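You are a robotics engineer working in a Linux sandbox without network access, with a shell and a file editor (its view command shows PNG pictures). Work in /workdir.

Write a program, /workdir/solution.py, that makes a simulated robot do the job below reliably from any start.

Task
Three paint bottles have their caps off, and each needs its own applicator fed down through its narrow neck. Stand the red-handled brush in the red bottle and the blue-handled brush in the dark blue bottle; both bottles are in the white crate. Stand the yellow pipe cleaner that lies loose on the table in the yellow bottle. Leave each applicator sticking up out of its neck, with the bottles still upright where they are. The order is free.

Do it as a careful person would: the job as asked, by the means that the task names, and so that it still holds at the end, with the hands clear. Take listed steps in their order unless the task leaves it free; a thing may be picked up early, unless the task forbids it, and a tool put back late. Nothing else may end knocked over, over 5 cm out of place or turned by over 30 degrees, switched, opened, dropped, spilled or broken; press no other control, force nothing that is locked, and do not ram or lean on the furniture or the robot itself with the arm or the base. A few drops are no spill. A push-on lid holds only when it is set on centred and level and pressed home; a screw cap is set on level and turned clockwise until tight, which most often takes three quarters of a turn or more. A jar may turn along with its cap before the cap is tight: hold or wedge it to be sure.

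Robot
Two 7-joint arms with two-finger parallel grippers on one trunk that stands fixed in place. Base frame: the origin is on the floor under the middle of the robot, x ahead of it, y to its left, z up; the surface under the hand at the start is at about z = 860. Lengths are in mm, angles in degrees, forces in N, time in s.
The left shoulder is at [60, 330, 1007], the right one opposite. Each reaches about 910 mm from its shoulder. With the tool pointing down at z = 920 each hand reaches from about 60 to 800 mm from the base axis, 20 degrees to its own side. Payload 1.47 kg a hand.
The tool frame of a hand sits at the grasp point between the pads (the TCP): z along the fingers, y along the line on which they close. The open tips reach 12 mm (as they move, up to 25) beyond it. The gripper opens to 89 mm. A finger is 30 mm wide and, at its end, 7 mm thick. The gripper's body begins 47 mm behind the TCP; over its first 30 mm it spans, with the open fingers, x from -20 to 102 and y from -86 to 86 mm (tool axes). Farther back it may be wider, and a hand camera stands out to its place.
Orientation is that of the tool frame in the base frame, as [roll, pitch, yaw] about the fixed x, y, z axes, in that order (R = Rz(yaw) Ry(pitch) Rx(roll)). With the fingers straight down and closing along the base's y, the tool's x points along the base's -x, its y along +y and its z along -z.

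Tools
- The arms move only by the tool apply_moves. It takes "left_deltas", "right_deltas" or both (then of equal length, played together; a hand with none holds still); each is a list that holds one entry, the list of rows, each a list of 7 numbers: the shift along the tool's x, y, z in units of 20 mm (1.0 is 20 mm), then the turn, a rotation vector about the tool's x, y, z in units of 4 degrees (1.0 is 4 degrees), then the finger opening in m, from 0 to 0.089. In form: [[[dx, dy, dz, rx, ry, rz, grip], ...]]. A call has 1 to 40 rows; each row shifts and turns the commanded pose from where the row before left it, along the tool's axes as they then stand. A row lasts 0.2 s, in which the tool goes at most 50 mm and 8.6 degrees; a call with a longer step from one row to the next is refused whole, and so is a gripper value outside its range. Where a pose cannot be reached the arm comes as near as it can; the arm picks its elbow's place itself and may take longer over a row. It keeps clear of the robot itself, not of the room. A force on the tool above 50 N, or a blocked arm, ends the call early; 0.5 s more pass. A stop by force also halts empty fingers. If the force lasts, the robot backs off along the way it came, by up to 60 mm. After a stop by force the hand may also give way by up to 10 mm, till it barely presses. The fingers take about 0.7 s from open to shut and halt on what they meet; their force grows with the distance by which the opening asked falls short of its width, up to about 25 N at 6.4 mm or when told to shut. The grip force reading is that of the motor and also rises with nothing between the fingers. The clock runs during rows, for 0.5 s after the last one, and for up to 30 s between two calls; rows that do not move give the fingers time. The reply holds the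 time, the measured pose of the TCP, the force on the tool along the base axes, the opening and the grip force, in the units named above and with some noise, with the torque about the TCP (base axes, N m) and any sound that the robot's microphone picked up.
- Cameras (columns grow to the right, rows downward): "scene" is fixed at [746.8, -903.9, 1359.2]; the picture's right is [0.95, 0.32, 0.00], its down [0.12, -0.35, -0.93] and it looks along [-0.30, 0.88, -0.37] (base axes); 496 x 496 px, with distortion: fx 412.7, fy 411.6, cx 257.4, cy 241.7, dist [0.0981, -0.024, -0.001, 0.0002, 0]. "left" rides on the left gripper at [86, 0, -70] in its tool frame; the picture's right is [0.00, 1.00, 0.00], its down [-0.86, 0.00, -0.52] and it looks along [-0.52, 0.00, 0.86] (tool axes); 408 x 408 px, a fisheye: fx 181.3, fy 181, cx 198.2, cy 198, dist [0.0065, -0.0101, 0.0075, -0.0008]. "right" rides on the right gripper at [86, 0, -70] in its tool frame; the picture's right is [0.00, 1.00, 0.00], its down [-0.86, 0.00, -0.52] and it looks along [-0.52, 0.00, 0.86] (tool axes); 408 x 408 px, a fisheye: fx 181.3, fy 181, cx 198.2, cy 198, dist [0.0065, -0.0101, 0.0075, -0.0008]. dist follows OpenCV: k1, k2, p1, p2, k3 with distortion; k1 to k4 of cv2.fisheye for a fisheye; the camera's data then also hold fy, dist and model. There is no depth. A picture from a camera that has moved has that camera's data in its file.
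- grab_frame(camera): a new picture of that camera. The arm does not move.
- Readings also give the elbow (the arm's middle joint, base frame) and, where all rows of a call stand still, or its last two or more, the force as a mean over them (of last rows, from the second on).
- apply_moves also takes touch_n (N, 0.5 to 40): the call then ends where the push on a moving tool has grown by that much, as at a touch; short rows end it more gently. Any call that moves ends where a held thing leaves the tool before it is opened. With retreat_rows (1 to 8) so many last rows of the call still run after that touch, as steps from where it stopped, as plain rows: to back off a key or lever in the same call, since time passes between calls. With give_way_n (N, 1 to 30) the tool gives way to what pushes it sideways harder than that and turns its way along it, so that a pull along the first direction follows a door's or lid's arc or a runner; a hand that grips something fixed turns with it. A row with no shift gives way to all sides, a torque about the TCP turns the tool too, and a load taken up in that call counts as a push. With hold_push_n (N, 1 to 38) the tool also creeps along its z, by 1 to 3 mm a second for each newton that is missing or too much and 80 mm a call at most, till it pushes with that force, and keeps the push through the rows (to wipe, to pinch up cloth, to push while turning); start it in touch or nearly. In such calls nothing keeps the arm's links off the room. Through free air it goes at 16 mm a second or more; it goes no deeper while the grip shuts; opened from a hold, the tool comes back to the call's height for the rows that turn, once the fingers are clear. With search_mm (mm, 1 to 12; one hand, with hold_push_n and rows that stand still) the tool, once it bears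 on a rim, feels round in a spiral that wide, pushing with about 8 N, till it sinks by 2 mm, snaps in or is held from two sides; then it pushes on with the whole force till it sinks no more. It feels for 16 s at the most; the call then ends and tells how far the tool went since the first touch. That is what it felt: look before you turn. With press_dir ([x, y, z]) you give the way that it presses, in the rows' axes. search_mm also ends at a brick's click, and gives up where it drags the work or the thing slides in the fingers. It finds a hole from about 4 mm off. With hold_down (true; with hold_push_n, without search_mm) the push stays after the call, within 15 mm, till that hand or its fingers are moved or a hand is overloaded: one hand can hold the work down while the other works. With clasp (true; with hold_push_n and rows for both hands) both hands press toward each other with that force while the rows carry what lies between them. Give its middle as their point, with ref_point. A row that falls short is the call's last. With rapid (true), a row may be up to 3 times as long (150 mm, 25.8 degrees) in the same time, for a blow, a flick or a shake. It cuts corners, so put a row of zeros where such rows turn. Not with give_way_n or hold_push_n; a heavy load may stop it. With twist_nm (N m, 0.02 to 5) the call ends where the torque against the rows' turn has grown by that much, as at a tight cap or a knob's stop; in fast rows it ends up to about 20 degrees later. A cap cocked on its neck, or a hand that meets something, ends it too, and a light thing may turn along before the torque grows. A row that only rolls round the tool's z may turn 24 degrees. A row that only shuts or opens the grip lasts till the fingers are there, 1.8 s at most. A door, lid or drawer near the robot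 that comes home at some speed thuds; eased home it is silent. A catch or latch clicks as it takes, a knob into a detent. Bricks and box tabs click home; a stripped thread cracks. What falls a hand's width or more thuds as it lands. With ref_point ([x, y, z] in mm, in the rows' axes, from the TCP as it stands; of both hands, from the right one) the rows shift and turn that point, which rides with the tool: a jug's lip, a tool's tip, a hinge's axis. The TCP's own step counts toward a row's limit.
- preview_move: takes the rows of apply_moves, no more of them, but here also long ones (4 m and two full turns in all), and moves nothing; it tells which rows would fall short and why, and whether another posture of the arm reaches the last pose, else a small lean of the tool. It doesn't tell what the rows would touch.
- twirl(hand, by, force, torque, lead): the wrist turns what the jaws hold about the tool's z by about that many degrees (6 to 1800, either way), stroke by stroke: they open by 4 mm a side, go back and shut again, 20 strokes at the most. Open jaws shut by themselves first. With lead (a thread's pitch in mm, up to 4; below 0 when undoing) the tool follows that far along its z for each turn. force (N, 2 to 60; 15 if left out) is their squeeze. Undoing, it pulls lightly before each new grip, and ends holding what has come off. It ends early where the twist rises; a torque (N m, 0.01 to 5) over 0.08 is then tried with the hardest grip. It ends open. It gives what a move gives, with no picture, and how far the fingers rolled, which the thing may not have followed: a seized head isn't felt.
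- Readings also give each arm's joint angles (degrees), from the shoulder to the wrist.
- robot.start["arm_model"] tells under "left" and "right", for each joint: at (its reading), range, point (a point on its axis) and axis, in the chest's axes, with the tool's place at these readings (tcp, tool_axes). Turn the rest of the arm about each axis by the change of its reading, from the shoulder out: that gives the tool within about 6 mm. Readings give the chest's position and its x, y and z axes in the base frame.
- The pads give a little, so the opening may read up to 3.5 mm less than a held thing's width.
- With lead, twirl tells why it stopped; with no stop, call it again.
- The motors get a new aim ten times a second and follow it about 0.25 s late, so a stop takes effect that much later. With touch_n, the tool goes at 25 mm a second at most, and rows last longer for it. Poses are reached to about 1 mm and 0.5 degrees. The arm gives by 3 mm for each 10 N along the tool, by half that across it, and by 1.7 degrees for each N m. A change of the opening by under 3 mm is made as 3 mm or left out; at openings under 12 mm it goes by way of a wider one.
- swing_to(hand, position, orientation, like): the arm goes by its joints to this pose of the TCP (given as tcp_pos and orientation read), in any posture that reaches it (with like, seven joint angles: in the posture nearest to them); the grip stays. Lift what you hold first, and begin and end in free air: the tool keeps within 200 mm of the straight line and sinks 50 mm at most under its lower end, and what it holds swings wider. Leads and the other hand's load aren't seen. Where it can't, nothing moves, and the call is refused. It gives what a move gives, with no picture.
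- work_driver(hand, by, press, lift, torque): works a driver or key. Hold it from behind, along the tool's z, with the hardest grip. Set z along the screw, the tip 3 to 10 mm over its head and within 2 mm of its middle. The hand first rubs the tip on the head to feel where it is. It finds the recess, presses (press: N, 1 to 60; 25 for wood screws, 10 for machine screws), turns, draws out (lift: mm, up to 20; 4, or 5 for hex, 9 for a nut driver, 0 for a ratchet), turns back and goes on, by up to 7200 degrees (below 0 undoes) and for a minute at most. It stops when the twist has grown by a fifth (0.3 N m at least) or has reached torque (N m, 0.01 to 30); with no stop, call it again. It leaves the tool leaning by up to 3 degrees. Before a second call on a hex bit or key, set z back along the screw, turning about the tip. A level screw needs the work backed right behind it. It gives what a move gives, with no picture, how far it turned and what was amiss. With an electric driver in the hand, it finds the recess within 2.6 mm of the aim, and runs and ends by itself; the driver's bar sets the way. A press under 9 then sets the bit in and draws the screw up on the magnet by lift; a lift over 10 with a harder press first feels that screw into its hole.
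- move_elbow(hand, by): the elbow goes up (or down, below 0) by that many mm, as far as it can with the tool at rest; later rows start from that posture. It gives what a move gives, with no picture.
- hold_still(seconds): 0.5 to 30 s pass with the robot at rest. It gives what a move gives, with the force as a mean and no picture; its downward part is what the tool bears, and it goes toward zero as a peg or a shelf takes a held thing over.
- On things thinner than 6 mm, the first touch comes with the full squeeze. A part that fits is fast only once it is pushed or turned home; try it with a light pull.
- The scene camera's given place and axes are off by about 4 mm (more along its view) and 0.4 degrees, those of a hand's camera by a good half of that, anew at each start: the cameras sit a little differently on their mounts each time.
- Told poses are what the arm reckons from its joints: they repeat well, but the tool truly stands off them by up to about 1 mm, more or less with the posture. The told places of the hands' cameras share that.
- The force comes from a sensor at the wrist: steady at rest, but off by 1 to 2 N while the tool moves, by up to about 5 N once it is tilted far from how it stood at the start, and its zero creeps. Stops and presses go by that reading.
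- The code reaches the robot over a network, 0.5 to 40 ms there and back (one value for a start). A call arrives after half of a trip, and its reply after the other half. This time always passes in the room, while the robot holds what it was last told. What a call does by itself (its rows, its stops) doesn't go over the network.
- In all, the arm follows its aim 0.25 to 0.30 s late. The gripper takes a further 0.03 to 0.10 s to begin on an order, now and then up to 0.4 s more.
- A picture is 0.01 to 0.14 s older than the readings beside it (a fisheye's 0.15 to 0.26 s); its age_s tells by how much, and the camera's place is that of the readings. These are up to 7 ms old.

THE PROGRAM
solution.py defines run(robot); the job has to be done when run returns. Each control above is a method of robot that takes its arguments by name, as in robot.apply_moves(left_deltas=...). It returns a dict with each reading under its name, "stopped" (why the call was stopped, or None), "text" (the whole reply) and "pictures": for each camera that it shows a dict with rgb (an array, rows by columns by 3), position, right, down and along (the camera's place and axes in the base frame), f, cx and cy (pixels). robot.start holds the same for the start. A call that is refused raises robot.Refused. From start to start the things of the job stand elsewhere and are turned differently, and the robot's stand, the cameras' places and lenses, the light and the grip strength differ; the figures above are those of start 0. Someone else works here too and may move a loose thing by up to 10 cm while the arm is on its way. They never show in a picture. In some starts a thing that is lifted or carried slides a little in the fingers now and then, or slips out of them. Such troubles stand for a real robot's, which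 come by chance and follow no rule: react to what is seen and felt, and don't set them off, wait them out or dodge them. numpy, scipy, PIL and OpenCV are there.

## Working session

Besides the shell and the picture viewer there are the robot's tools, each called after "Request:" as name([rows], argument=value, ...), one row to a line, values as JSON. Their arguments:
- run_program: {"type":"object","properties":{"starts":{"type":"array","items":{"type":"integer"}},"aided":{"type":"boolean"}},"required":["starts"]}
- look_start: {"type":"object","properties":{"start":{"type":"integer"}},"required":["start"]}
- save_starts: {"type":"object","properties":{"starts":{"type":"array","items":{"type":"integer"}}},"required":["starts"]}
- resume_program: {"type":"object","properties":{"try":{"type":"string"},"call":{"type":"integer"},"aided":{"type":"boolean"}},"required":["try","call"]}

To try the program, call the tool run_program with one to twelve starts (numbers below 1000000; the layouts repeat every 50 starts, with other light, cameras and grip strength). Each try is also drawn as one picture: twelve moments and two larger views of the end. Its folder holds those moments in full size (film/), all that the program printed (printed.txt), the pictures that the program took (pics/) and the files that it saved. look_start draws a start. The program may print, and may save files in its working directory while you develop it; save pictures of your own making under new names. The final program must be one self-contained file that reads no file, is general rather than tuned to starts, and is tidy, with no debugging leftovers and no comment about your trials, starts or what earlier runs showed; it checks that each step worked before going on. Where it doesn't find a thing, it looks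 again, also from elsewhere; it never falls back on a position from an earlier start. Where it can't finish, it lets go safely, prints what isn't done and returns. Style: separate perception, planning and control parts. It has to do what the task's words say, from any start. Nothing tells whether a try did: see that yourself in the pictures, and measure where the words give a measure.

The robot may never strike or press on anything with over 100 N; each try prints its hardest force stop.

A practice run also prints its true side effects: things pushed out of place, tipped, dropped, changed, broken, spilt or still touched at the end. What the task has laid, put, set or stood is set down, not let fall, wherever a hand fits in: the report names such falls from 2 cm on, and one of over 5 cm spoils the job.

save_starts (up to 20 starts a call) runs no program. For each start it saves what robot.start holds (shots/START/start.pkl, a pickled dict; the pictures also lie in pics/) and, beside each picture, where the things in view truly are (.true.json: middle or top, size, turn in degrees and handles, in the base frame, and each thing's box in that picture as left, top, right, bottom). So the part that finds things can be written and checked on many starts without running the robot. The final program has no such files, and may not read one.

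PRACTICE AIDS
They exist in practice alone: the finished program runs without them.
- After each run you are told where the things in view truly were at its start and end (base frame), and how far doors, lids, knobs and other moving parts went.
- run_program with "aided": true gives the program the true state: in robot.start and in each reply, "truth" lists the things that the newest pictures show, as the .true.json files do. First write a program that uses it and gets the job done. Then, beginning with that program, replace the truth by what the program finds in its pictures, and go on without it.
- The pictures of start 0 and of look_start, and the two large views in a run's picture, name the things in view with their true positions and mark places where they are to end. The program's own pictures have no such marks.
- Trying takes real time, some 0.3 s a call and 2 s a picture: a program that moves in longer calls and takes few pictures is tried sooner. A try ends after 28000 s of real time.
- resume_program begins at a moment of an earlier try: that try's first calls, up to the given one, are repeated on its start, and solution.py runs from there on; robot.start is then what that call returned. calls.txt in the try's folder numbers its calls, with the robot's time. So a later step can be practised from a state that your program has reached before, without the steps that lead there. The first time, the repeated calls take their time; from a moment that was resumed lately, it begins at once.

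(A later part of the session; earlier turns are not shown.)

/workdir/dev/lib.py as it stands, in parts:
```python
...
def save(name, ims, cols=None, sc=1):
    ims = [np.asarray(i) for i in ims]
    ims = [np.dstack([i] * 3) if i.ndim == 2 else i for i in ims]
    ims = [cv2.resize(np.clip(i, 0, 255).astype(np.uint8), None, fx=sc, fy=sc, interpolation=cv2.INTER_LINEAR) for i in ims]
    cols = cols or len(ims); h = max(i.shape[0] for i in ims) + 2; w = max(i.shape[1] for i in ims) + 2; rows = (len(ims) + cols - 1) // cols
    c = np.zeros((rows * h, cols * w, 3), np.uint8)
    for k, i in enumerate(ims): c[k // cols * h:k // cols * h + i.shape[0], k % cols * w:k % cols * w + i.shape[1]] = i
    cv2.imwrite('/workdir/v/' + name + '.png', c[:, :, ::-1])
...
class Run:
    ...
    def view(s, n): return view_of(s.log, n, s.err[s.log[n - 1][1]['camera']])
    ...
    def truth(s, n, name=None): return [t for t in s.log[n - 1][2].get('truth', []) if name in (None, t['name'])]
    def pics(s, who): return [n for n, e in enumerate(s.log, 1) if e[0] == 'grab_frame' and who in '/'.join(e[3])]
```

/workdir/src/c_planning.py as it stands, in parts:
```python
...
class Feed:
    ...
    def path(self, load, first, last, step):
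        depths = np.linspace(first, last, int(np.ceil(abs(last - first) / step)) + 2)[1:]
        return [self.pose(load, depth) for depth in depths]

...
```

Request:
run_program(starts=[0,1,3,4,5,6], aided=true)

```text
start 0: the program ran to its end; ended at 406 s after 240 calls; force stops 0; side effects: none; picture: runs/012_start0/film.png
truly, at the start (base frame, mm): art brush middle [194.0, 8.0, 865.0], turned -77.0 degrees; paint red top [800.0, -13.0, 871.0], turned 180.0 degrees; art brush middle [372.0, -96.0, 865.0], turned -5.0 degrees; pipe cleaner middle [226.0, -272.0, 855.0], turned 90.0 degrees; paint yellow top [251.0, -184.0, 864.0], turned 172.0 degrees; paint bottle middle [251.0, -184.0, 933.0], turned 172.0 degrees; paint bowl middle [543.0, -253.0, 918.0], turned 180.0 degrees; paint bowl middle [543.0, -253.0, 910.0], turned 180.0 degrees; left snap tab of the clear bead box middle [488.0, -413.0, 890.0], turned to -0.0 degrees (shut 0.0, open 60.0); paint bowl middle [543.0, -253.0, 903.0], turned 180.0 degrees; paint bowl middle [543.0, -253.0, 895.0], turned 180.0 degrees; paint bowl middle [543.0, -253.0, 888.0], turned 180.0 degrees; wooden bead middle [523.0, -375.0, 869.0], turned 180.0 degrees; scribbled scrap middle [474.0, 109.0, 860.0], turned -152.0 degrees; wooden bead middle [506.0, -405.0, 869.0], turned 180.0 degrees; wooden bead middle [545.0, -362.0, 869.0], turned 180.0 degrees
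truly, at the end (base frame, mm): art brush middle [799.0, -13.0, 983.0], turned -12.0 degrees; paint red top [799.0, -13.0, 871.0], turned 180.0 degrees; art brush middle [846.0, 23.0, 983.0], turned -18.0 degrees; pipe cleaner middle [255.0, -193.0, 989.0], turned -143.0 degrees; paint yellow top [251.0, -184.0, 864.0], turned 172.0 degrees; left snap tab of the clear bead box middle [488.0, -413.0, 890.0], turned to -0.0 degrees (shut 0.0, open 60.0); right snap tab of the clear bead box middle [492.0, -553.0, 890.0], turned to -0.0 degrees (shut 0.0, open 60.0); glue stick cap middle [490.0, 680.0, 943.0], turned -90.0 degrees; rubber stamp middle [490.0, 580.0, 899.0], turned -102.0 degrees; clear bead box lid middle [545.0, -481.0, 892.0], turned to -0.0 degrees (shut 0.0, open 100.0); wooden bead middle [508.0, -493.0, 869.0], turned 180.0 degrees; wooden bead middle [510.0, -449.0, 869.0], turned 180.0 degrees; wooden bead middle [506.0, -405.0, 869.0], turned 180.0 degrees; wooden plaque middle [510.0, 460.0, 864.0], turned 180.0 degrees; wooden bead middle [512.0, -537.0, 869.0], turned 180.0 degrees; wooden bead middle [525.0, -465.0, 869.0], turned 180.0 degrees
truly, parts that move: left snap tab of the clear bead box turns from 0 (shut) to 60 (open) degrees: -0 at the start, -0 to -0 on the way, -0 at the end; right snap tab of the clear bead box turns from 0 (shut) to 60 (open) degrees: -0 at the start, -0 to -0 on the way, -0 at the end; clear bead box lid turns from 0 (shut) to 100 (open) degrees: -0 at the start, -0 to -0 on the way, -0 at the end; craft glue pump slides from 0 (shut) to 13 (open) mm: -0 at the start, -0 to -0 on the way, -0 at the end
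3, 3.4, -3.6] w 54.9 
  #234 396s apply persist/<lambda>/stand/feed/line l [219.4, -98.3, 1073.7] q [69, -32, 0, 160, 1, -7, -1] F [0.5, 3.3, -4.0] w 54.9 
  #235 pic right persist/<lambda>/stand/feed/look
  #236 397s swing persist/rest/park/travel/reach/swing r [118.1, -234.8, 1186.0] q [138, -50, 17, 143, -45, 142, 127] F [3.0, 0.6, -3.4] w 88.9 
  #237 400s swing persist/rest/park/travel/reach/swing/swing r [204.4, -242.1, 1127.7] q [51, -45, 9, 130, -21, 114, 57] F [-0.4, 1.1, 0.5] w 88.9 
  #238 402s swing persist/rest/park/travel/reach/swing/swing r [329.7, -469.8, 1200.4] q [-27, -40, 0, 116, 1, 88, -8] F [0.3, 0.1, -0.2] w 88.9 
  #239 404s swing persist/rest/park/travel/reach/swing/swing l [463.2, 176.8, 1126.7] q [20, -36, 0, 138, 2, 40, -5] F [1.2, 0.8, -1.4] w 54.9 
  #240 406s swing persist/rest/park/travel/reach/swing/swing l [330.1, 470.3, 1199.9] q [-27, -40, 0, 116, 1, 88, -8] F [0.4, -0.3, -0.4] w 54.9 
Done: all three applicators stand in their bottles.
cpu 51.9



.........................................................................................................................................................................................................................................................................................................................................................................................................................................................................................................................................................................................................................................................................................................................................................................................................................................................................................................................................................................................................................................................................................................................................................................................................................................................................................................................................................................................................................................................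...................................................................................................

start 1: the program ran to its end; ended at 290 s after 174 calls; force stops 0; side effects: none; picture: runs/012_start1/film.png
truly, at the start (base frame, mm): art brush middle [284.0, -117.0, 865.0], turned -79.0 degrees; paint red top [800.0, -13.0, 871.0], turned 180.0 degrees; art brush middle [372.0, 10.0, 865.0], turned 74.0 degrees; pipe cleaner middle [226.0, -272.0, 855.0], turned 90.0 degrees; paint yellow top [425.0, -259.0, 864.0], turned -66.0 degrees; scribbled scrap middle [474.0, 109.0, 860.0], turned -152.0 degrees; mixing pot middle [500.0, 245.0, 890.0], turned 180.0 degrees; paint bottle middle [425.0, -259.0, 933.0], turned -66.0 degrees; paint pot middle [605.0, 212.0, 890.0], turned 180.0 degrees; foil dish middle [624.0, 37.0, 872.0], turned 180.0 degrees; paint bowl middle [543.0, -253.0, 918.0], turned 180.0 degrees; paint bowl middle [543.0, -253.0, 910.0], turned 180.0 degrees; paint bowl middle [543.0, -253.0, 903.0], turned 180.0 degrees; paint bowl middle [543.0, -253.0, 895.0], turned 180.0 degrees; small plastic cup middle [690.0, -74.0, 987.0], turned 180.0 degrees; small plastic cup middle [690.0, -74.0, 983.0], turned 180.0 degrees
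truly, at the end (base frame, mm): art brush middle [799.0, -13.0, 983.0], turned -17.0 degrees; paint red top [799.0, -13.0, 871.0], turned 180.0 degrees; art brush middle [847.0, 25.0, 983.0], turned 0.0 degrees; pipe cleaner middle [416.0, -255.0, 990.0], turned 81.0 degrees; paint yellow top [425.0, -259.0, 864.0], turned -64.0 degrees; left snap tab of the clear bead box middle [488.0, -413.0, 890.0], turned to -0.0 degrees (shut 0.0, open 60.0); right snap tab of the clear bead box middle [492.0, -553.0, 890.0], turned to -0.0 degrees (shut 0.0, open 60.0); paint bottle middle [425.0, -259.0, 933.0], turned -64.0 degrees; glue stick cap middle [490.0, 680.0, 943.0], turned -90.0 degrees; rubber stamp middle [490.0, 580.0, 899.0], turned -102.0 degrees; clear bead box lid middle [545.0, -481.0, 892.0], turned to -0.0 degrees (shut 0.0, open 100.0); wooden bead middle [508.0, -493.0, 869.0], turned 180.0 degrees; wooden bead middle [510.0, -449.0, 869.0], turned 180.0 degrees; wooden plaque middle [510.0, 460.0, 864.0], turned 180.0 degrees; wooden bead middle [512.0, -537.0, 869.0], turned 180.0 degrees; wooden bead middle [525.0, -465.0, 869.0], turned 180.0 degrees
truly, parts that move: left snap tab of the clear bead box turns from 0 (shut) to 60 (open) degrees: -0 at the start, -0 to -0 on the way, -0 at the end; right snap tab of the clear bead box turns from 0 (shut) to 60 (open) degrees: -0 at the start, -0 to -0 on the way, -0 at the end; craft glue pump slides from 0 (shut) to 13 (open) mm: -0 at the start, -0 to -0 on the way, -0 at the end; clear bead box lid turns from 0 (shut) to 100 (open) degrees: -0 at the start, -0 to -0 on the way, -0 at the end
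lambda>/stand/feed/enter/look
  #168 278s apply persist/<lambda>/stand/feed/lower/feel l [419.1, -249.7, 1030.7] q [63, 16, -8, 117, -14, -14, 15] F [-0.8, 0.0, -0.2] w 2.8 
  #169 280s apply persist/<lambda>/stand/feed/open l [419.0, -249.8, 1030.7] q [63, 16, -8, 117, -14, -14, 15] F [-0.4, 0.0, -0.1] w 54.8 
  #170 281s apply persist/<lambda>/stand/feed/line l [377.2, -184.7, 1073.7] q [70, -1, -13, 132, -3, -11, 3] F [-0.3, -0.1, -0.3] w 54.8 
  #171 pic right persist/<lambda>/stand/feed/look
  #172 284s swing persist/rest/park/travel/reach/swing r [330.2, -469.6, 1200.6] q [-27, -39, 0, 116, 1, 88, -8] F [-0.3, -0.1, 0.1] w 88.8 
  #173 287s swing persist/rest/park/travel/reach/swing/swing l [552.6, 207.4, 1139.8] q [20, -20, -6, 125, 0, 38, -2] F [-0.3, 0.3, -0.1] w 54.8 
  #174 290s swing persist/rest/park/travel/reach/swing/swing l [330.2, 469.3, 1200.1] q [-27, -39, 0, 116, 1, 88, -8] F [-0.5, 0.3, -0.1] w 54.8 
Done: all three applicators stand in their bottles.
cpu 33.5



.........................................................................................................................................................................................................................................................................................................................................................................................................................................................................................................................................................................................................................................................................................................................................................................................................................................................................................................................................................................................................................................................................................................................................................................................................................................................................................................................................................................................................................................................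...................................................................................................

start 3: the program ran to its end; ended at 293 s after 171 calls; force stops 0; side effects: none; picture: runs/012_start3/film.png
truly, at the start (base frame, mm): art brush middle [186.0, -10.0, 865.0], turned 92.0 degrees; paint red top [800.0, 37.0, 871.0], turned 180.0 degrees; art brush middle [313.0, 118.0, 865.0], turned -136.0 degrees; paint blue top [848.0, 74.0, 871.0], turned 180.0 degrees; pipe cleaner middle [226.0, -222.0, 855.0], turned 90.0 degrees; paint yellow top [291.0, -91.0, 864.0], turned 162.0 degrees; paint bowl middle [543.0, -203.0, 918.0], turned 180.0 degrees; paint bowl middle [543.0, -203.0, 910.0], turned 180.0 degrees; paint bottle middle [291.0, -91.0, 933.0], turned 162.0 degrees; paint bowl middle [543.0, -203.0, 903.0], turned 180.0 degrees; paint bowl middle [543.0, -203.0, 895.0], turned 180.0 degrees; paint bowl middle [543.0, -203.0, 888.0], turned 180.0 degrees; left snap tab of the clear bead box middle [488.0, -363.0, 890.0], turned to -0.0 degrees (shut 0.0, open 60.0); scribbled scrap middle [474.0, 159.0, 860.0], turned -152.0 degrees; craft feather middle [667.0, -210.0, 931.0], turned 147.0 degrees; craft feather middle [675.0, -209.0, 937.0], turned 151.0 degrees
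truly, at the end (base frame, mm): art brush middle [798.0, 37.0, 983.0], turned -10.0 degrees; paint red top [800.0, 37.0, 871.0], turned 180.0 degrees; art brush middle [847.0, 75.0, 983.0], turned -14.0 degrees; paint blue top [848.0, 74.0, 871.0], turned 180.0 degrees; pipe cleaner middle [284.0, -84.0, 990.0], turned 48.0 degrees; paint yellow top [291.0, -91.0, 864.0], turned 162.0 degrees; right snap tab of the clear bead box middle [492.0, -503.0, 890.0], turned to -0.0 degrees (shut 0.0, open 60.0); left snap tab of the clear bead box middle [488.0, -363.0, 890.0], turned to -0.0 degrees (shut 0.0, open 60.0); clear bead box lid middle [545.0, -431.0, 892.0], turned to -0.0 degrees (shut 0.0, open 100.0); wooden plaque middle [510.0, 510.0, 864.0], turned 180.0 degrees; wooden bead middle [548.0, -497.0, 869.0], turned 180.0 degrees; clear bead box middle [544.0, -431.0, 875.0], turned -179.0 degrees; mixing pot middle [500.0, 295.0, 890.0], turned 180.0 degrees; wooden stirrer middle [550.0, 440.0, 861.0], turned 176.0 degrees; wooden bead middle [574.0, -487.0, 869.0], turned 180.0 degrees; wooden bead middle [580.0, -461.0, 869.0], turned 180.0 degrees
truly, parts that move: left snap tab of the clear bead box turns from 0 (shut) to 60 (open) degrees: -0 at the start, -0 to -0 on the way, -0 at the end; clear bead box lid turns from 0 (shut) to 100 (open) degrees: -0 at the start, -0 to -0 on the way, -0 at the end; right snap tab of the clear bead box turns from 0 (shut) to 60 (open) degrees: -0 at the start, -0 to -0 on the way, -0 at the end; craft glue pump slides from 0 (shut) to 13 (open) mm: -0 at the start, -0 to -0 on the way, -0 at the end; left snap tab of the frosted bead box turns from 0 (shut) to 60 (open) degrees: -0 at the start, -0 to -0 on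 the way, -0 at the end
, -1] F [0.1, -0.5, 1.3] w 2.8 
  #165 282s apply persist/<lambda>/stand/feed/open l [285.1, -81.8, 1030.8] q [61, -22, 0, 162, 1, -20, -1] F [-0.2, -0.8, 1.3] w 54.8 
  #166 283s apply persist/<lambda>/stand/feed/line l [246.8, -13.0, 1073.5] q [61, -51, 1, 171, 2, 0, -1] F [-0.3, -0.9, 0.7] w 54.8 
  #167 pic right persist/<lambda>/stand/feed/look
  #168 285s swing persist/rest/park/travel/reach/swing r [108.6, -319.8, 1185.0] q [140, -61, 34, 142, -36, 149, 109] F [0.2, -0.2, -0.2] w 88.4 
  #169 287s swing persist/rest/park/travel/reach/swing/swing r [151.0, -232.6, 1138.5] q [53, -51, 18, 129, -16, 118, 48] F [0.0, -0.2, -0.2] w 88.4 
  #170 290s swing persist/rest/park/travel/reach/swing/swing r [330.4, -470.6, 1200.0] q [-27, -39, 0, 116, 1, 88, -8] F [0.0, -0.2, -0.1] w 88.4 
  #171 293s swing persist/rest/park/travel/reach/swing l [329.3, 470.3, 1200.1] q [-27, -40, 0, 116, 1, 88, -8] F [0.4, -0.4, -0.4] w 54.8 
Done: all three applicators stand in their bottles.
cpu 34.0



.................................................................................................................................................................................................................................................................................................................................................................................................................................................................................................................................................................................................................................................................................................................................................................................................................................................................................................................................................................................................................................................................................................................................................................................................................................................................................................................................................................................................................................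...........................................................................................................................

start 4: the program ran to its end; ended at 391 s after 239 calls; force stops 0; side effects: none; picture: runs/012_start4/film.png
truly, at the start (base frame, mm): art brush middle [260.0, 33.0, 865.0], turned 139.0 degrees; paint red top [800.0, 87.0, 871.0], turned 180.0 degrees; art brush middle [289.0, 174.0, 865.0], turned -4.0 degrees; paint blue top [848.0, 124.0, 871.0], turned 180.0 degrees; pipe cleaner middle [226.0, -172.0, 855.0], turned 90.0 degrees; paint yellow top [463.0, 13.0, 864.0], turned 98.0 degrees; paint bottle middle [463.0, 13.0, 933.0], turned 98.0 degrees; paint bowl middle [543.0, -153.0, 918.0], turned 180.0 degrees; paint bowl middle [543.0, -153.0, 910.0], turned 180.0 degrees; paint bowl middle [543.0, -153.0, 903.0], turned 180.0 degrees; paint bowl middle [543.0, -153.0, 895.0], turned 180.0 degrees; scribbled scrap middle [474.0, 209.0, 860.0], turned -152.0 degrees; paint bowl middle [543.0, -153.0, 888.0], turned 180.0 degrees; left snap tab of the clear bead box middle [488.0, -313.0, 890.0], turned to -0.0 degrees (shut 0.0, open 60.0); mixing pot middle [500.0, 345.0, 890.0], turned 180.0 degrees; craft feather middle [675.0, -159.0, 937.0], turned 151.0 degrees
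truly, at the end (base frame, mm): art brush middle [797.0, 88.0, 983.0], turned -9.0 degrees; paint red top [800.0, 87.0, 871.0], turned 180.0 degrees; art brush middle [847.0, 123.0, 983.0], turned 3.0 degrees; paint blue top [848.0, 124.0, 871.0], turned 180.0 degrees; pipe cleaner middle [456.0, 19.0, 987.0], turned 53.0 degrees; paint yellow top [463.0, 13.0, 864.0], turned 98.0 degrees; right snap tab of the clear bead box middle [492.0, -453.0, 890.0], turned to -0.0 degrees (shut 0.0, open 60.0); mixing pot middle [500.0, 345.0, 890.0], turned 180.0 degrees; left snap tab of the clear bead box middle [488.0, -313.0, 890.0], turned to -0.0 degrees (shut 0.0, open 60.0); clear bead box lid middle [545.0, -381.0, 892.0], turned to -0.0 degrees (shut 0.0, open 100.0); wooden plaque middle [510.0, 560.0, 864.0], turned 180.0 degrees; left snap tab of the frosted bead box middle [510.0, -643.0, 890.0], turned to -0.0 degrees (shut 0.0, open 60.0); wooden stirrer middle [550.0, 490.0, 861.0], turned 176.0 degrees; clear bead box middle [544.0, -381.0, 875.0], turned -179.0 degrees; wooden bead middle [572.0, -481.0, 869.0], turned 180.0 degrees; wooden bead middle [555.0, -359.0, 869.0], turned 180.0 degrees
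truly, parts that move: left snap tab of the clear bead box turns from 0 (shut) to 60 (open) degrees: -0 at the start, -0 to -0 on the way, -0 at the end; right snap tab of the clear bead box turns from 0 (shut) to 60 (open) degrees: -0 at the start, -0 to -0 on the way, -0 at the end; clear bead box lid turns from 0 (shut) to 100 (open) degrees: -0 at the start, -0 to -0 on the way, -0 at the end; left snap tab of the frosted bead box turns from 0 (shut) to 60 (open) degrees: -0 at the start, -0 to -0 on the way, -0 at the end; craft glue pump slides from 0 (shut) to 13 (open) mm: -0 at the start, -0 to -0 on the way, -0 at the end

  #232 375s apply persist/<lambda>/stand/feed/enter/feel l [452.5, 20.4, 1129.7] q [38, -27, 0, 147, 1, 0, -1] F [-0.1, -0.6, -1.7] w 2.4 
  #233 pic right persist/<lambda>/stand/feed/enter/look
  #234 382s apply persist/<lambda>/stand/feed/lower/feel l [452.8, 20.8, 1032.3] q [40, -16, -1, 156, 1, -20, -1] F [0.1, -0.6, -1.4] w 2.4 
  #235 383s apply persist/<lambda>/stand/feed/open l [452.7, 20.8, 1032.4] q [40, -16, -1, 156, 1, -20, -1] F [0.0, -0.5, -1.6] w 54.2 
  #236 385s apply persist/<lambda>/stand/feed/line l [391.9, 70.0, 1076.3] q [38, -42, 0, 166, 1, -3, -1] F [0.1, -0.4, -1.7] w 54.2 
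  #237 pic right persist/<lambda>/stand/feed/look
  #238 387s swing persist/rest/park/travel/reach/swing r [329.7, -470.6, 1200.3] q [-29, -39, 0, 116, 2, 88, -9] F [0.5, 0.3, 0.4] w 88.9 
  #239 390s swing persist/rest/park/travel/reach/swing l [330.1, 470.1, 1200.3] q [-27, -40, 0, 116, 1, 88, -8] F [-0.3, 0.4, 0.0] w 54.2 
Done: all three applicators stand in their bottles.
cpu 47.0



............................................................................................................................................................................................................................................................................................................................................................................................................................................................................................................................................................................................................................................................................................................................................................................................................................................................................................................................................................................................................................................................................................................................................................................................................................................................................................................................................................................................................................................................................................................................................................

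start 5: the program ran to its end; ended at 288 s after 171 calls; force stops 0; side effects: none; picture: runs/012_start5/film.png
truly, at the start (base frame, mm): art brush middle [422.0, -166.0, 865.0], turned -150.0 degrees; paint red top [850.0, -13.0, 871.0], turned 180.0 degrees; art brush middle [377.0, 83.0, 865.0], turned -57.0 degrees; paint blue top [898.0, 24.0, 871.0], turned 180.0 degrees; pipe cleaner middle [276.0, -272.0, 855.0], turned 90.0 degrees; paint yellow top [539.0, 0.0, 864.0], turned -142.0 degrees; paint bottle middle [539.0, 0.0, 933.0], turned -142.0 degrees; scribbled scrap middle [524.0, 109.0, 860.0], turned -152.0 degrees; paint bowl middle [593.0, -253.0, 918.0], turned 180.0 degrees; mixing pot middle [550.0, 245.0, 890.0], turned 180.0 degrees; paint bowl middle [593.0, -253.0, 910.0], turned 180.0 degrees; paint bowl middle [593.0, -253.0, 903.0], turned 180.0 degrees; paint bowl middle [593.0, -253.0, 895.0], turned 180.0 degrees; paint bowl middle [593.0, -253.0, 888.0], turned 180.0 degrees; left snap tab of the clear bead box middle [538.0, -413.0, 890.0], turned to -0.0 degrees (shut 0.0, open 60.0); paint pot middle [655.0, 212.0, 890.0], turned 180.0 degrees
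truly, at the end (base frame, mm): art brush middle [849.0, -13.0, 983.0], turned -23.0 degrees; paint red top [849.0, -13.0, 871.0], turned 180.0 degrees; art brush middle [897.0, 25.0, 983.0], turned -16.0 degrees; paint blue top [898.0, 24.0, 871.0], turned 180.0 degrees; pipe cleaner middle [530.0, 3.0, 988.0], turned 87.0 degrees; paint yellow top [539.0, 0.0, 864.0], turned -142.0 degrees; left snap tab of the clear bead box middle [538.0, -413.0, 890.0], turned to -0.0 degrees (shut 0.0, open 60.0); right snap tab of the clear bead box middle [542.0, -553.0, 890.0], turned to -0.0 degrees (shut 0.0, open 60.0); clear bead box lid middle [595.0, -481.0, 892.0], turned to -0.0 degrees (shut 0.0, open 100.0); wooden plaque middle [560.0, 460.0, 864.0], turned 180.0 degrees; wooden bead middle [575.0, -465.0, 869.0], turned 180.0 degrees; wooden bead middle [573.0, -375.0, 869.0], turned 180.0 degrees; wooden bead middle [589.0, -516.0, 869.0], turned 180.0 degrees; clear bead box middle [594.0, -481.0, 875.0], turned -179.0 degrees; wooden bead middle [605.0, -459.0, 869.0], turned 180.0 degrees; wooden bead middle [598.0, -547.0, 869.0], turned 180.0 degrees
truly, parts that move: left snap tab of the clear bead box turns from 0 (shut) to 60 (open) degrees: -0 at the start, -0 to -0 on the way, -0 at the end; right snap tab of the clear bead box turns from 0 (shut) to 60 (open) degrees: -0 at the start, -0 to -0 on the way, -0 at the end; craft glue pump slides from 0 (shut) to 13 (open) mm: -0 at the start, -0 to -0 on the way, -0 at the end; clear bead box lid turns from 0 (shut) to 100 (open) degrees: -0 at the start, -0 to -0 on the way, -0 at the end
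 
  #164 273s apply persist/<lambda>/stand/feed/enter/feel l [529.4, 8.2, 1129.7] q [33, -12, 0, 135, 0, -2, 0] F [-1.2, -0.9, -1.5] w 2.6 
  #165 pic right persist/<lambda>/stand/feed/enter/look
  #166 280s apply persist/<lambda>/stand/feed/lower/feel l [530.4, 7.1, 1031.8] q [31, -2, 3, 142, 1, -20, 0] F [-1.1, -0.9, -1.4] w 2.6 
  #167 281s apply persist/<lambda>/stand/feed/open l [530.4, 7.1, 1031.8] q [31, -2, 3, 142, 1, -20, 0] F [-1.2, -0.9, -1.3] w 54.8 
  #168 283s apply persist/<lambda>/stand/feed/line l [466.7, 49.8, 1075.8] q [33, -23, 0, 154, -1, -10, 1] F [-1.0, -0.9, -1.3] w 54.8 
  #169 pic right persist/<lambda>/stand/feed/look
  #170 286s swing persist/rest/park/travel/reach/swing r [330.1, -470.8, 1200.5] q [-27, -40, -1, 116, 1, 88, -8] F [-1.2, 0.1, 0.1] w 88.4 
  #171 288s swing persist/rest/park/travel/reach/swing l [329.1, 470.5, 1200.2] q [-27, -40, -1, 116, 1, 88, -8] F [0.1, -0.3, -0.2] w 54.8 
Done: all three applicators stand in their bottles.
cpu 34.6



.........................................................................................................................................................................................................................................................................................................................................................................................................................................................................................................................................................................................................................................................................................................................................................................................................................................................................................................................................................................................................................................................................................................................................................................................................................................................................................................................................................................................................................................................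...................................................................................................

start 6: the program ran to its end; ended at 333 s after 201 calls; force stops 0; side effects: none; picture: runs/012_start6/film.png
truly, at the start (base frame, mm): art brush middle [411.0, -49.0, 865.0], turned 108.0 degrees; paint red top [800.0, 37.0, 871.0], turned 180.0 degrees; art brush middle [330.0, 97.0, 865.0], turned 78.0 degrees; paint blue top [848.0, 74.0, 871.0], turned 180.0 degrees; pipe cleaner middle [226.0, -222.0, 855.0], turned 90.0 degrees; paint yellow top [242.0, -73.0, 864.0], turned -151.0 degrees; paint bottle middle [242.0, -73.0, 933.0], turned -151.0 degrees; scribbled scrap middle [474.0, 159.0, 860.0], turned -152.0 degrees; paint bowl middle [543.0, -203.0, 918.0], turned 180.0 degrees; paint bowl middle [543.0, -203.0, 910.0], turned 180.0 degrees; paint bowl middle [543.0, -203.0, 903.0], turned 180.0 degrees; paint bowl middle [543.0, -203.0, 895.0], turned 180.0 degrees; paint bowl middle [543.0, -203.0, 888.0], turned 180.0 degrees; mixing pot middle [500.0, 295.0, 890.0], turned 180.0 degrees; left snap tab of the clear bead box middle [488.0, -363.0, 890.0], turned to -0.0 degrees (shut 0.0, open 60.0); foil dish middle [624.0, 87.0, 872.0], turned 180.0 degrees
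truly, at the end (base frame, mm): art brush middle [799.0, 37.0, 983.0], turned -7.0 degrees; paint red top [800.0, 37.0, 871.0], turned 180.0 degrees; art brush middle [849.0, 75.0, 982.0], turned -6.0 degrees; paint blue top [848.0, 74.0, 871.0], turned 180.0 degrees; pipe cleaner middle [249.0, -78.0, 947.0], turned -96.0 degrees; paint yellow top [241.0, -73.0, 864.0], turned -150.0 degrees; right snap tab of the clear bead box middle [492.0, -503.0, 890.0], turned to -0.0 degrees (shut 0.0, open 60.0); left snap tab of the clear bead box middle [488.0, -363.0, 890.0], turned to -0.0 degrees (shut 0.0, open 60.0); clear bead box lid middle [545.0, -431.0, 892.0], turned to -0.0 degrees (shut 0.0, open 100.0); wooden plaque middle [510.0, 510.0, 864.0], turned 180.0 degrees; wooden bead middle [548.0, -497.0, 869.0], turned 180.0 degrees; clear bead box middle [544.0, -431.0, 875.0], turned -179.0 degrees; mixing pot middle [500.0, 295.0, 890.0], turned 180.0 degrees; wooden bead middle [555.0, -409.0, 869.0], turned 180.0 degrees; wooden stirrer middle [550.0, 440.0, 861.0], turned 176.0 degrees; wooden bead middle [570.0, -443.0, 869.0], turned 180.0 degrees
truly, parts that move: left snap tab of the clear bead box turns from 0 (shut) to 60 (open) degrees: -0 at the start, -0 to -0 on the way, -0 at the end; right snap tab of the clear bead box turns from 0 (shut) to 60 (open) degrees: -0 at the start, -0 to -0 on the way, -0 at the end; clear bead box lid turns from 0 (shut) to 100 (open) degrees: -0 at the start, -0 to -0 on the way, -0 at the end; craft glue pump slides from 0 (shut) to 13 (open) mm: -0 at the start, -0 to -0 on the way, -0 at the end; left snap tab of the frosted bead box turns from 0 (shut) to 60 (open) degrees: -0 at the start, -0 to -0 on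 the way, -0 at the end
 -2] F [-0.2, -0.3, -0.1] w 2.8 
  #195 322s apply persist/<lambda>/stand/feed/open l [239.5, -64.7, 1031.8] q [66, -33, 0, 166, 2, -9, -2] F [0.0, -0.8, -0.1] w 54.4 
  #196 324s apply persist/<lambda>/stand/feed/line l [208.6, 5.0, 1080.2] q [64, -64, 0, 171, 2, 15, -2] F [0.0, -0.8, -0.4] w 54.4 
  #197 pic right persist/<lambda>/stand/feed/look
  #198 326s swing persist/rest/park/travel/reach/swing r [114.2, -334.1, 1185.7] q [139, -62, 35, 142, -35, 152, 119] F [-1.0, -2.5, -1.2] w 88.8 
  #199 328s swing persist/rest/park/travel/reach/swing/swing r [144.8, -237.1, 1139.5] q [52, -51, 18, 129, -16, 119, 53] F [-1.2, -1.0, 0.4] w 88.8 
  #200 331s swing persist/rest/park/travel/reach/swing/swing r [329.3, -470.2, 1200.2] q [-27, -40, 0, 116, 1, 88, -8] F [-0.1, -0.4, 0.0] w 88.8 
  #201 333s swing persist/rest/park/travel/reach/swing l [330.4, 470.5, 1200.5] q [-27, -39, 0, 116, 1, 88, -8] F [-0.2, -0.5, 0.0] w 54.4 
Done: all three applicators stand in their bottles.
cpu 42.0



.................................................................................................................................................................................................................................................................................................................................................................................................................................................................................................................................................................................................................................................................................................................................................................................................................................................................................................................................................................................................................................................................................................................................................................................................................................................................................................................................................................................................................................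...........................................................................................................................
```

```bash
cd /workdir && grep -n "Setback\|refused" runs/012_start*/printed.txt; grep -c . runs/012_start*/printed.txt; grep -n "heard\|sound" runs/012_start*/printed.txt | cut -c1-260
```

```text
runs/012_start0/printed.txt:153:Setback: the pipe cleaner sits too far along in the right hand to be handed over.
runs/012_start0/printed.txt:210:Setback: the yellow bottle is no longer to be seen where it was.
runs/012_start4/printed.txt:180:Setback: the pipe cleaner sits badly in the left hand.
runs/012_start6/printed.txt:113:  refused swing_to it found no way there; nothing moved
runs/012_start0/printed.txt:245
runs/012_start1/printed.txt:177
runs/012_start3/printed.txt:174
runs/012_start4/printed.txt:243
runs/012_start5/printed.txt:174
runs/012_start6/printed.txt:204
```

View /workdir/runs/012_start6/film.png

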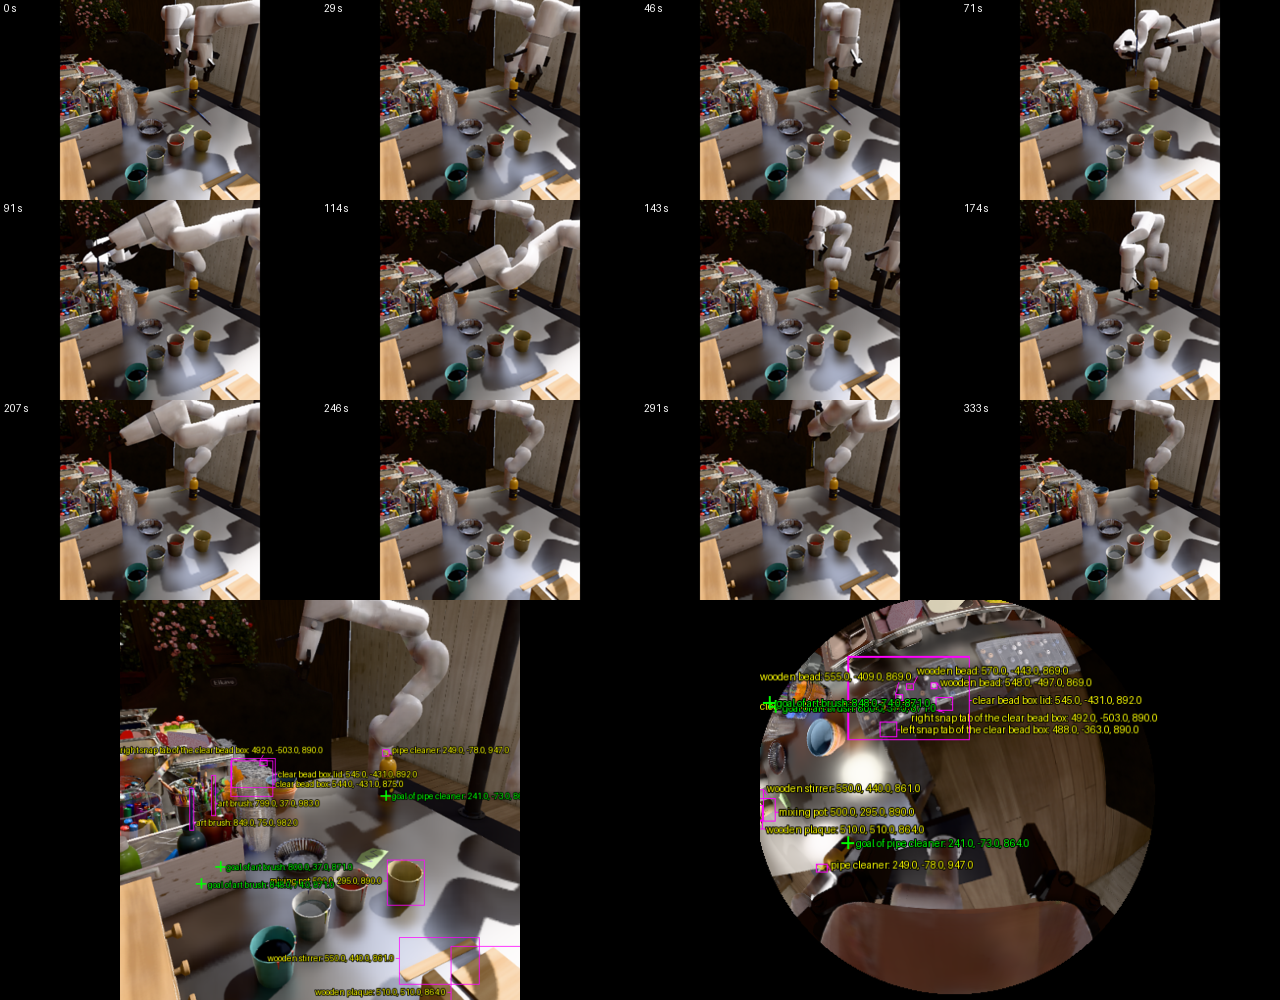

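```bash
cd /workdir && cat > /tmp/t3.py <<'EOF'
import sys; sys.path.insert(0,'/workdir/dev')
from lib import *
ims=[]
for run in ['012_start1','012_start3','012_start6']:
    R=Run(run); n0=R.pics('aim/measure_load')[-1]
    print(run)
    for n in range(n0,len(R.log)+1):
        e=R.log[n-1]
        t=R.truth(n,'pipe cleaner') if isinstance(e[2],dict) else None
        print('  ',n,'/'.join(e[3][5:]),[{k:v for k,v in x.items() if k in('centre','size','yaw','top')} for x in t or []])
    for n in (R.pics('enter/look')[-1],R.pics('feed/look')[-1]):
        ims.append(R.view(n).rgb[60:340,60:340])
save('a',ims,6,1.1)
EOF
python /tmp/t3.py
```

```text
012_start1
   163 feed/aim/measure_load/look [{'centre': [422.0, -253.0, 1138.0], 'size': [10.0, 24.0, 167.0], 'yaw': 43.0}]
   164 feed/aim/line/follow [{'centre': [421.0, -253.0, 1141.0], 'size': [10.0, 24.0, 167.0], 'yaw': 44.0}]
   165 feed/enter/line/follow [{'centre': [421.0, -253.0, 1112.0], 'size': [10.0, 24.0, 167.0], 'yaw': 44.0}]
   166 feed/enter/feel/follow [{'centre': [421.0, -252.0, 1060.0], 'size': [10.0, 24.0, 167.0], 'yaw': 44.0}]
   167 feed/enter/look [{'centre': [421.0, -252.0, 1060.0], 'size': [10.0, 24.0, 167.0], 'yaw': 44.0}]
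   168 feed/lower/feel/follow [{'centre': [422.0, -254.0, 958.0], 'size': [10.0, 24.0, 167.0], 'yaw': 44.0}]
   169 feed/open/follow [{'centre': [416.0, -255.0, 981.0], 'size': [10.0, 24.0, 167.0], 'yaw': 81.0}]
   170 feed/line/follow [{'centre': [417.0, -255.0, 988.0], 'size': [10.0, 24.0, 167.0], 'yaw': 82.0}]
   171 feed/look [{'centre': [417.0, -255.0, 988.0], 'size': [10.0, 24.0, 167.0], 'yaw': 82.0}]
   172 travel/reach/swing [{'centre': [416.0, -255.0, 990.0], 'size': [10.0, 24.0, 167.0], 'yaw': 81.0}]
   173 travel/reach/swing/swing [{'centre': [416.0, -255.0, 990.0], 'size': [10.0, 24.0, 167.0], 'yaw': 81.0}]
   174 travel/reach/swing/swing [{'centre': [416.0, -255.0, 990.0], 'size': [10.0, 24.0, 167.0], 'yaw': 81.0}]
012_start3
   159 feed/aim/measure_load/look [{'centre': [286.0, -83.0, 1140.0], 'size': [10.0, 24.0, 167.0], 'yaw': 41.0}]
   160 feed/aim/line/follow [{'centre': [286.0, -85.0, 1145.0], 'size': [10.0, 24.0, 167.0], 'yaw': 41.0}]
   161 feed/enter/line/follow [{'centre': [286.0, -86.0, 1114.0], 'size': [10.0, 24.0, 167.0], 'yaw': 41.0}]
   162 feed/enter/feel/follow [{'centre': [287.0, -85.0, 1063.0], 'size': [10.0, 24.0, 167.0], 'yaw': 41.0}]
   163 feed/enter/look [{'centre': [287.0, -85.0, 1063.0], 'size': [10.0, 24.0, 167.0], 'yaw': 41.0}]
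   164 feed/lower/feel/follow [{'centre': [286.0, -85.0, 960.0], 'size': [10.0, 24.0, 167.0], 'yaw': 41.0}]
   165 feed/open/follow [{'centre': [284.0, -82.0, 984.0], 'size': [10.0, 24.0, 167.0], 'yaw': 46.0}]
   166 feed/line/follow [{'centre': [284.0, -84.0, 989.0], 'size': [10.0, 24.0, 167.0], 'yaw': 49.0}]
   167 feed/look [{'centre': [284.0, -84.0, 989.0], 'size': [10.0, 24.0, 167.0], 'yaw': 49.0}]
   168 travel/reach/swing [{'centre': [284.0, -84.0, 989.0], 'size': [10.0, 24.0, 167.0], 'yaw': 49.0}]
   169 travel/reach/swing/swing [{'centre': [284.0, -84.0, 989.0], 'size': [10.0, 24.0, 167.0], 'yaw': 49.0}]
   170 travel/reach/swing/swing [{'centre': [284.0, -84.0, 990.0], 'size': [10.0, 24.0, 167.0], 'yaw': 49.0}]
   171 travel/reach/swing [{'centre': [284.0, -84.0, 990.0], 'size': [10.0, 24.0, 167.0], 'yaw': 48.0}]
012_start6
   189 feed/aim/measure_load/look [{'centre': [241.0, -67.0, 1138.0], 'size': [10.0, 24.0, 167.0], 'yaw': 36.0}]
   190 feed/aim/line/follow [{'centre': [241.0, -69.0, 1142.0], 'size': [10.0, 24.0, 167.0], 'yaw': 36.0}]
   191 feed/enter/line/follow [{'centre': [240.0, -68.0, 1112.0], 'size': [10.0, 24.0, 167.0], 'yaw': 36.0}]
   192 feed/enter/feel/follow [{'centre': [240.0, -68.0, 1061.0], 'size': [10.0, 24.0, 167.0], 'yaw': 36.0}]
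   193 feed/enter/look [{'centre': [240.0, -68.0, 1061.0], 'size': [10.0, 24.0, 167.0], 'yaw': 36.0}]
   194 feed/lower/feel/follow [{'centre': [240.0, -67.0, 959.0], 'size': [10.0, 24.0, 167.0], 'yaw': 36.0}]
   195 feed/open/follow [{'centre': [246.0, -78.0, 975.0], 'size': [10.0, 24.0, 167.0], 'yaw': -118.0}]
   196 feed/line/follow [{'centre': [242.0, -83.0, 954.0], 'size': [10.0, 24.0, 167.0], 'yaw': -118.0}]
   197 feed/look [{'centre': [242.0, -83.0, 954.0], 'size': [10.0, 24.0, 167.0], 'yaw': -117.0}]
   198 travel/reach/swing [{'centre': [249.0, -78.0, 947.0], 'size': [10.0, 24.0, 167.0], 'yaw': -96.0}]
   199 travel/reach/swing/swing [{'centre': [249.0, -78.0, 947.0], 'size': [10.0, 24.0, 167.0], 'yaw': -96.0}]
   200 travel/reach/swing/swing [{'centre': [249.0, -78.0, 947.0], 'size': [10.0, 24.0, 167.0], 'yaw': -96.0}]
   201 travel/reach/swing [{'centre': [249.0, -78.0, 947.0], 'size': [10.0, 24.0, 167.0], 'yaw': -96.0}]
```

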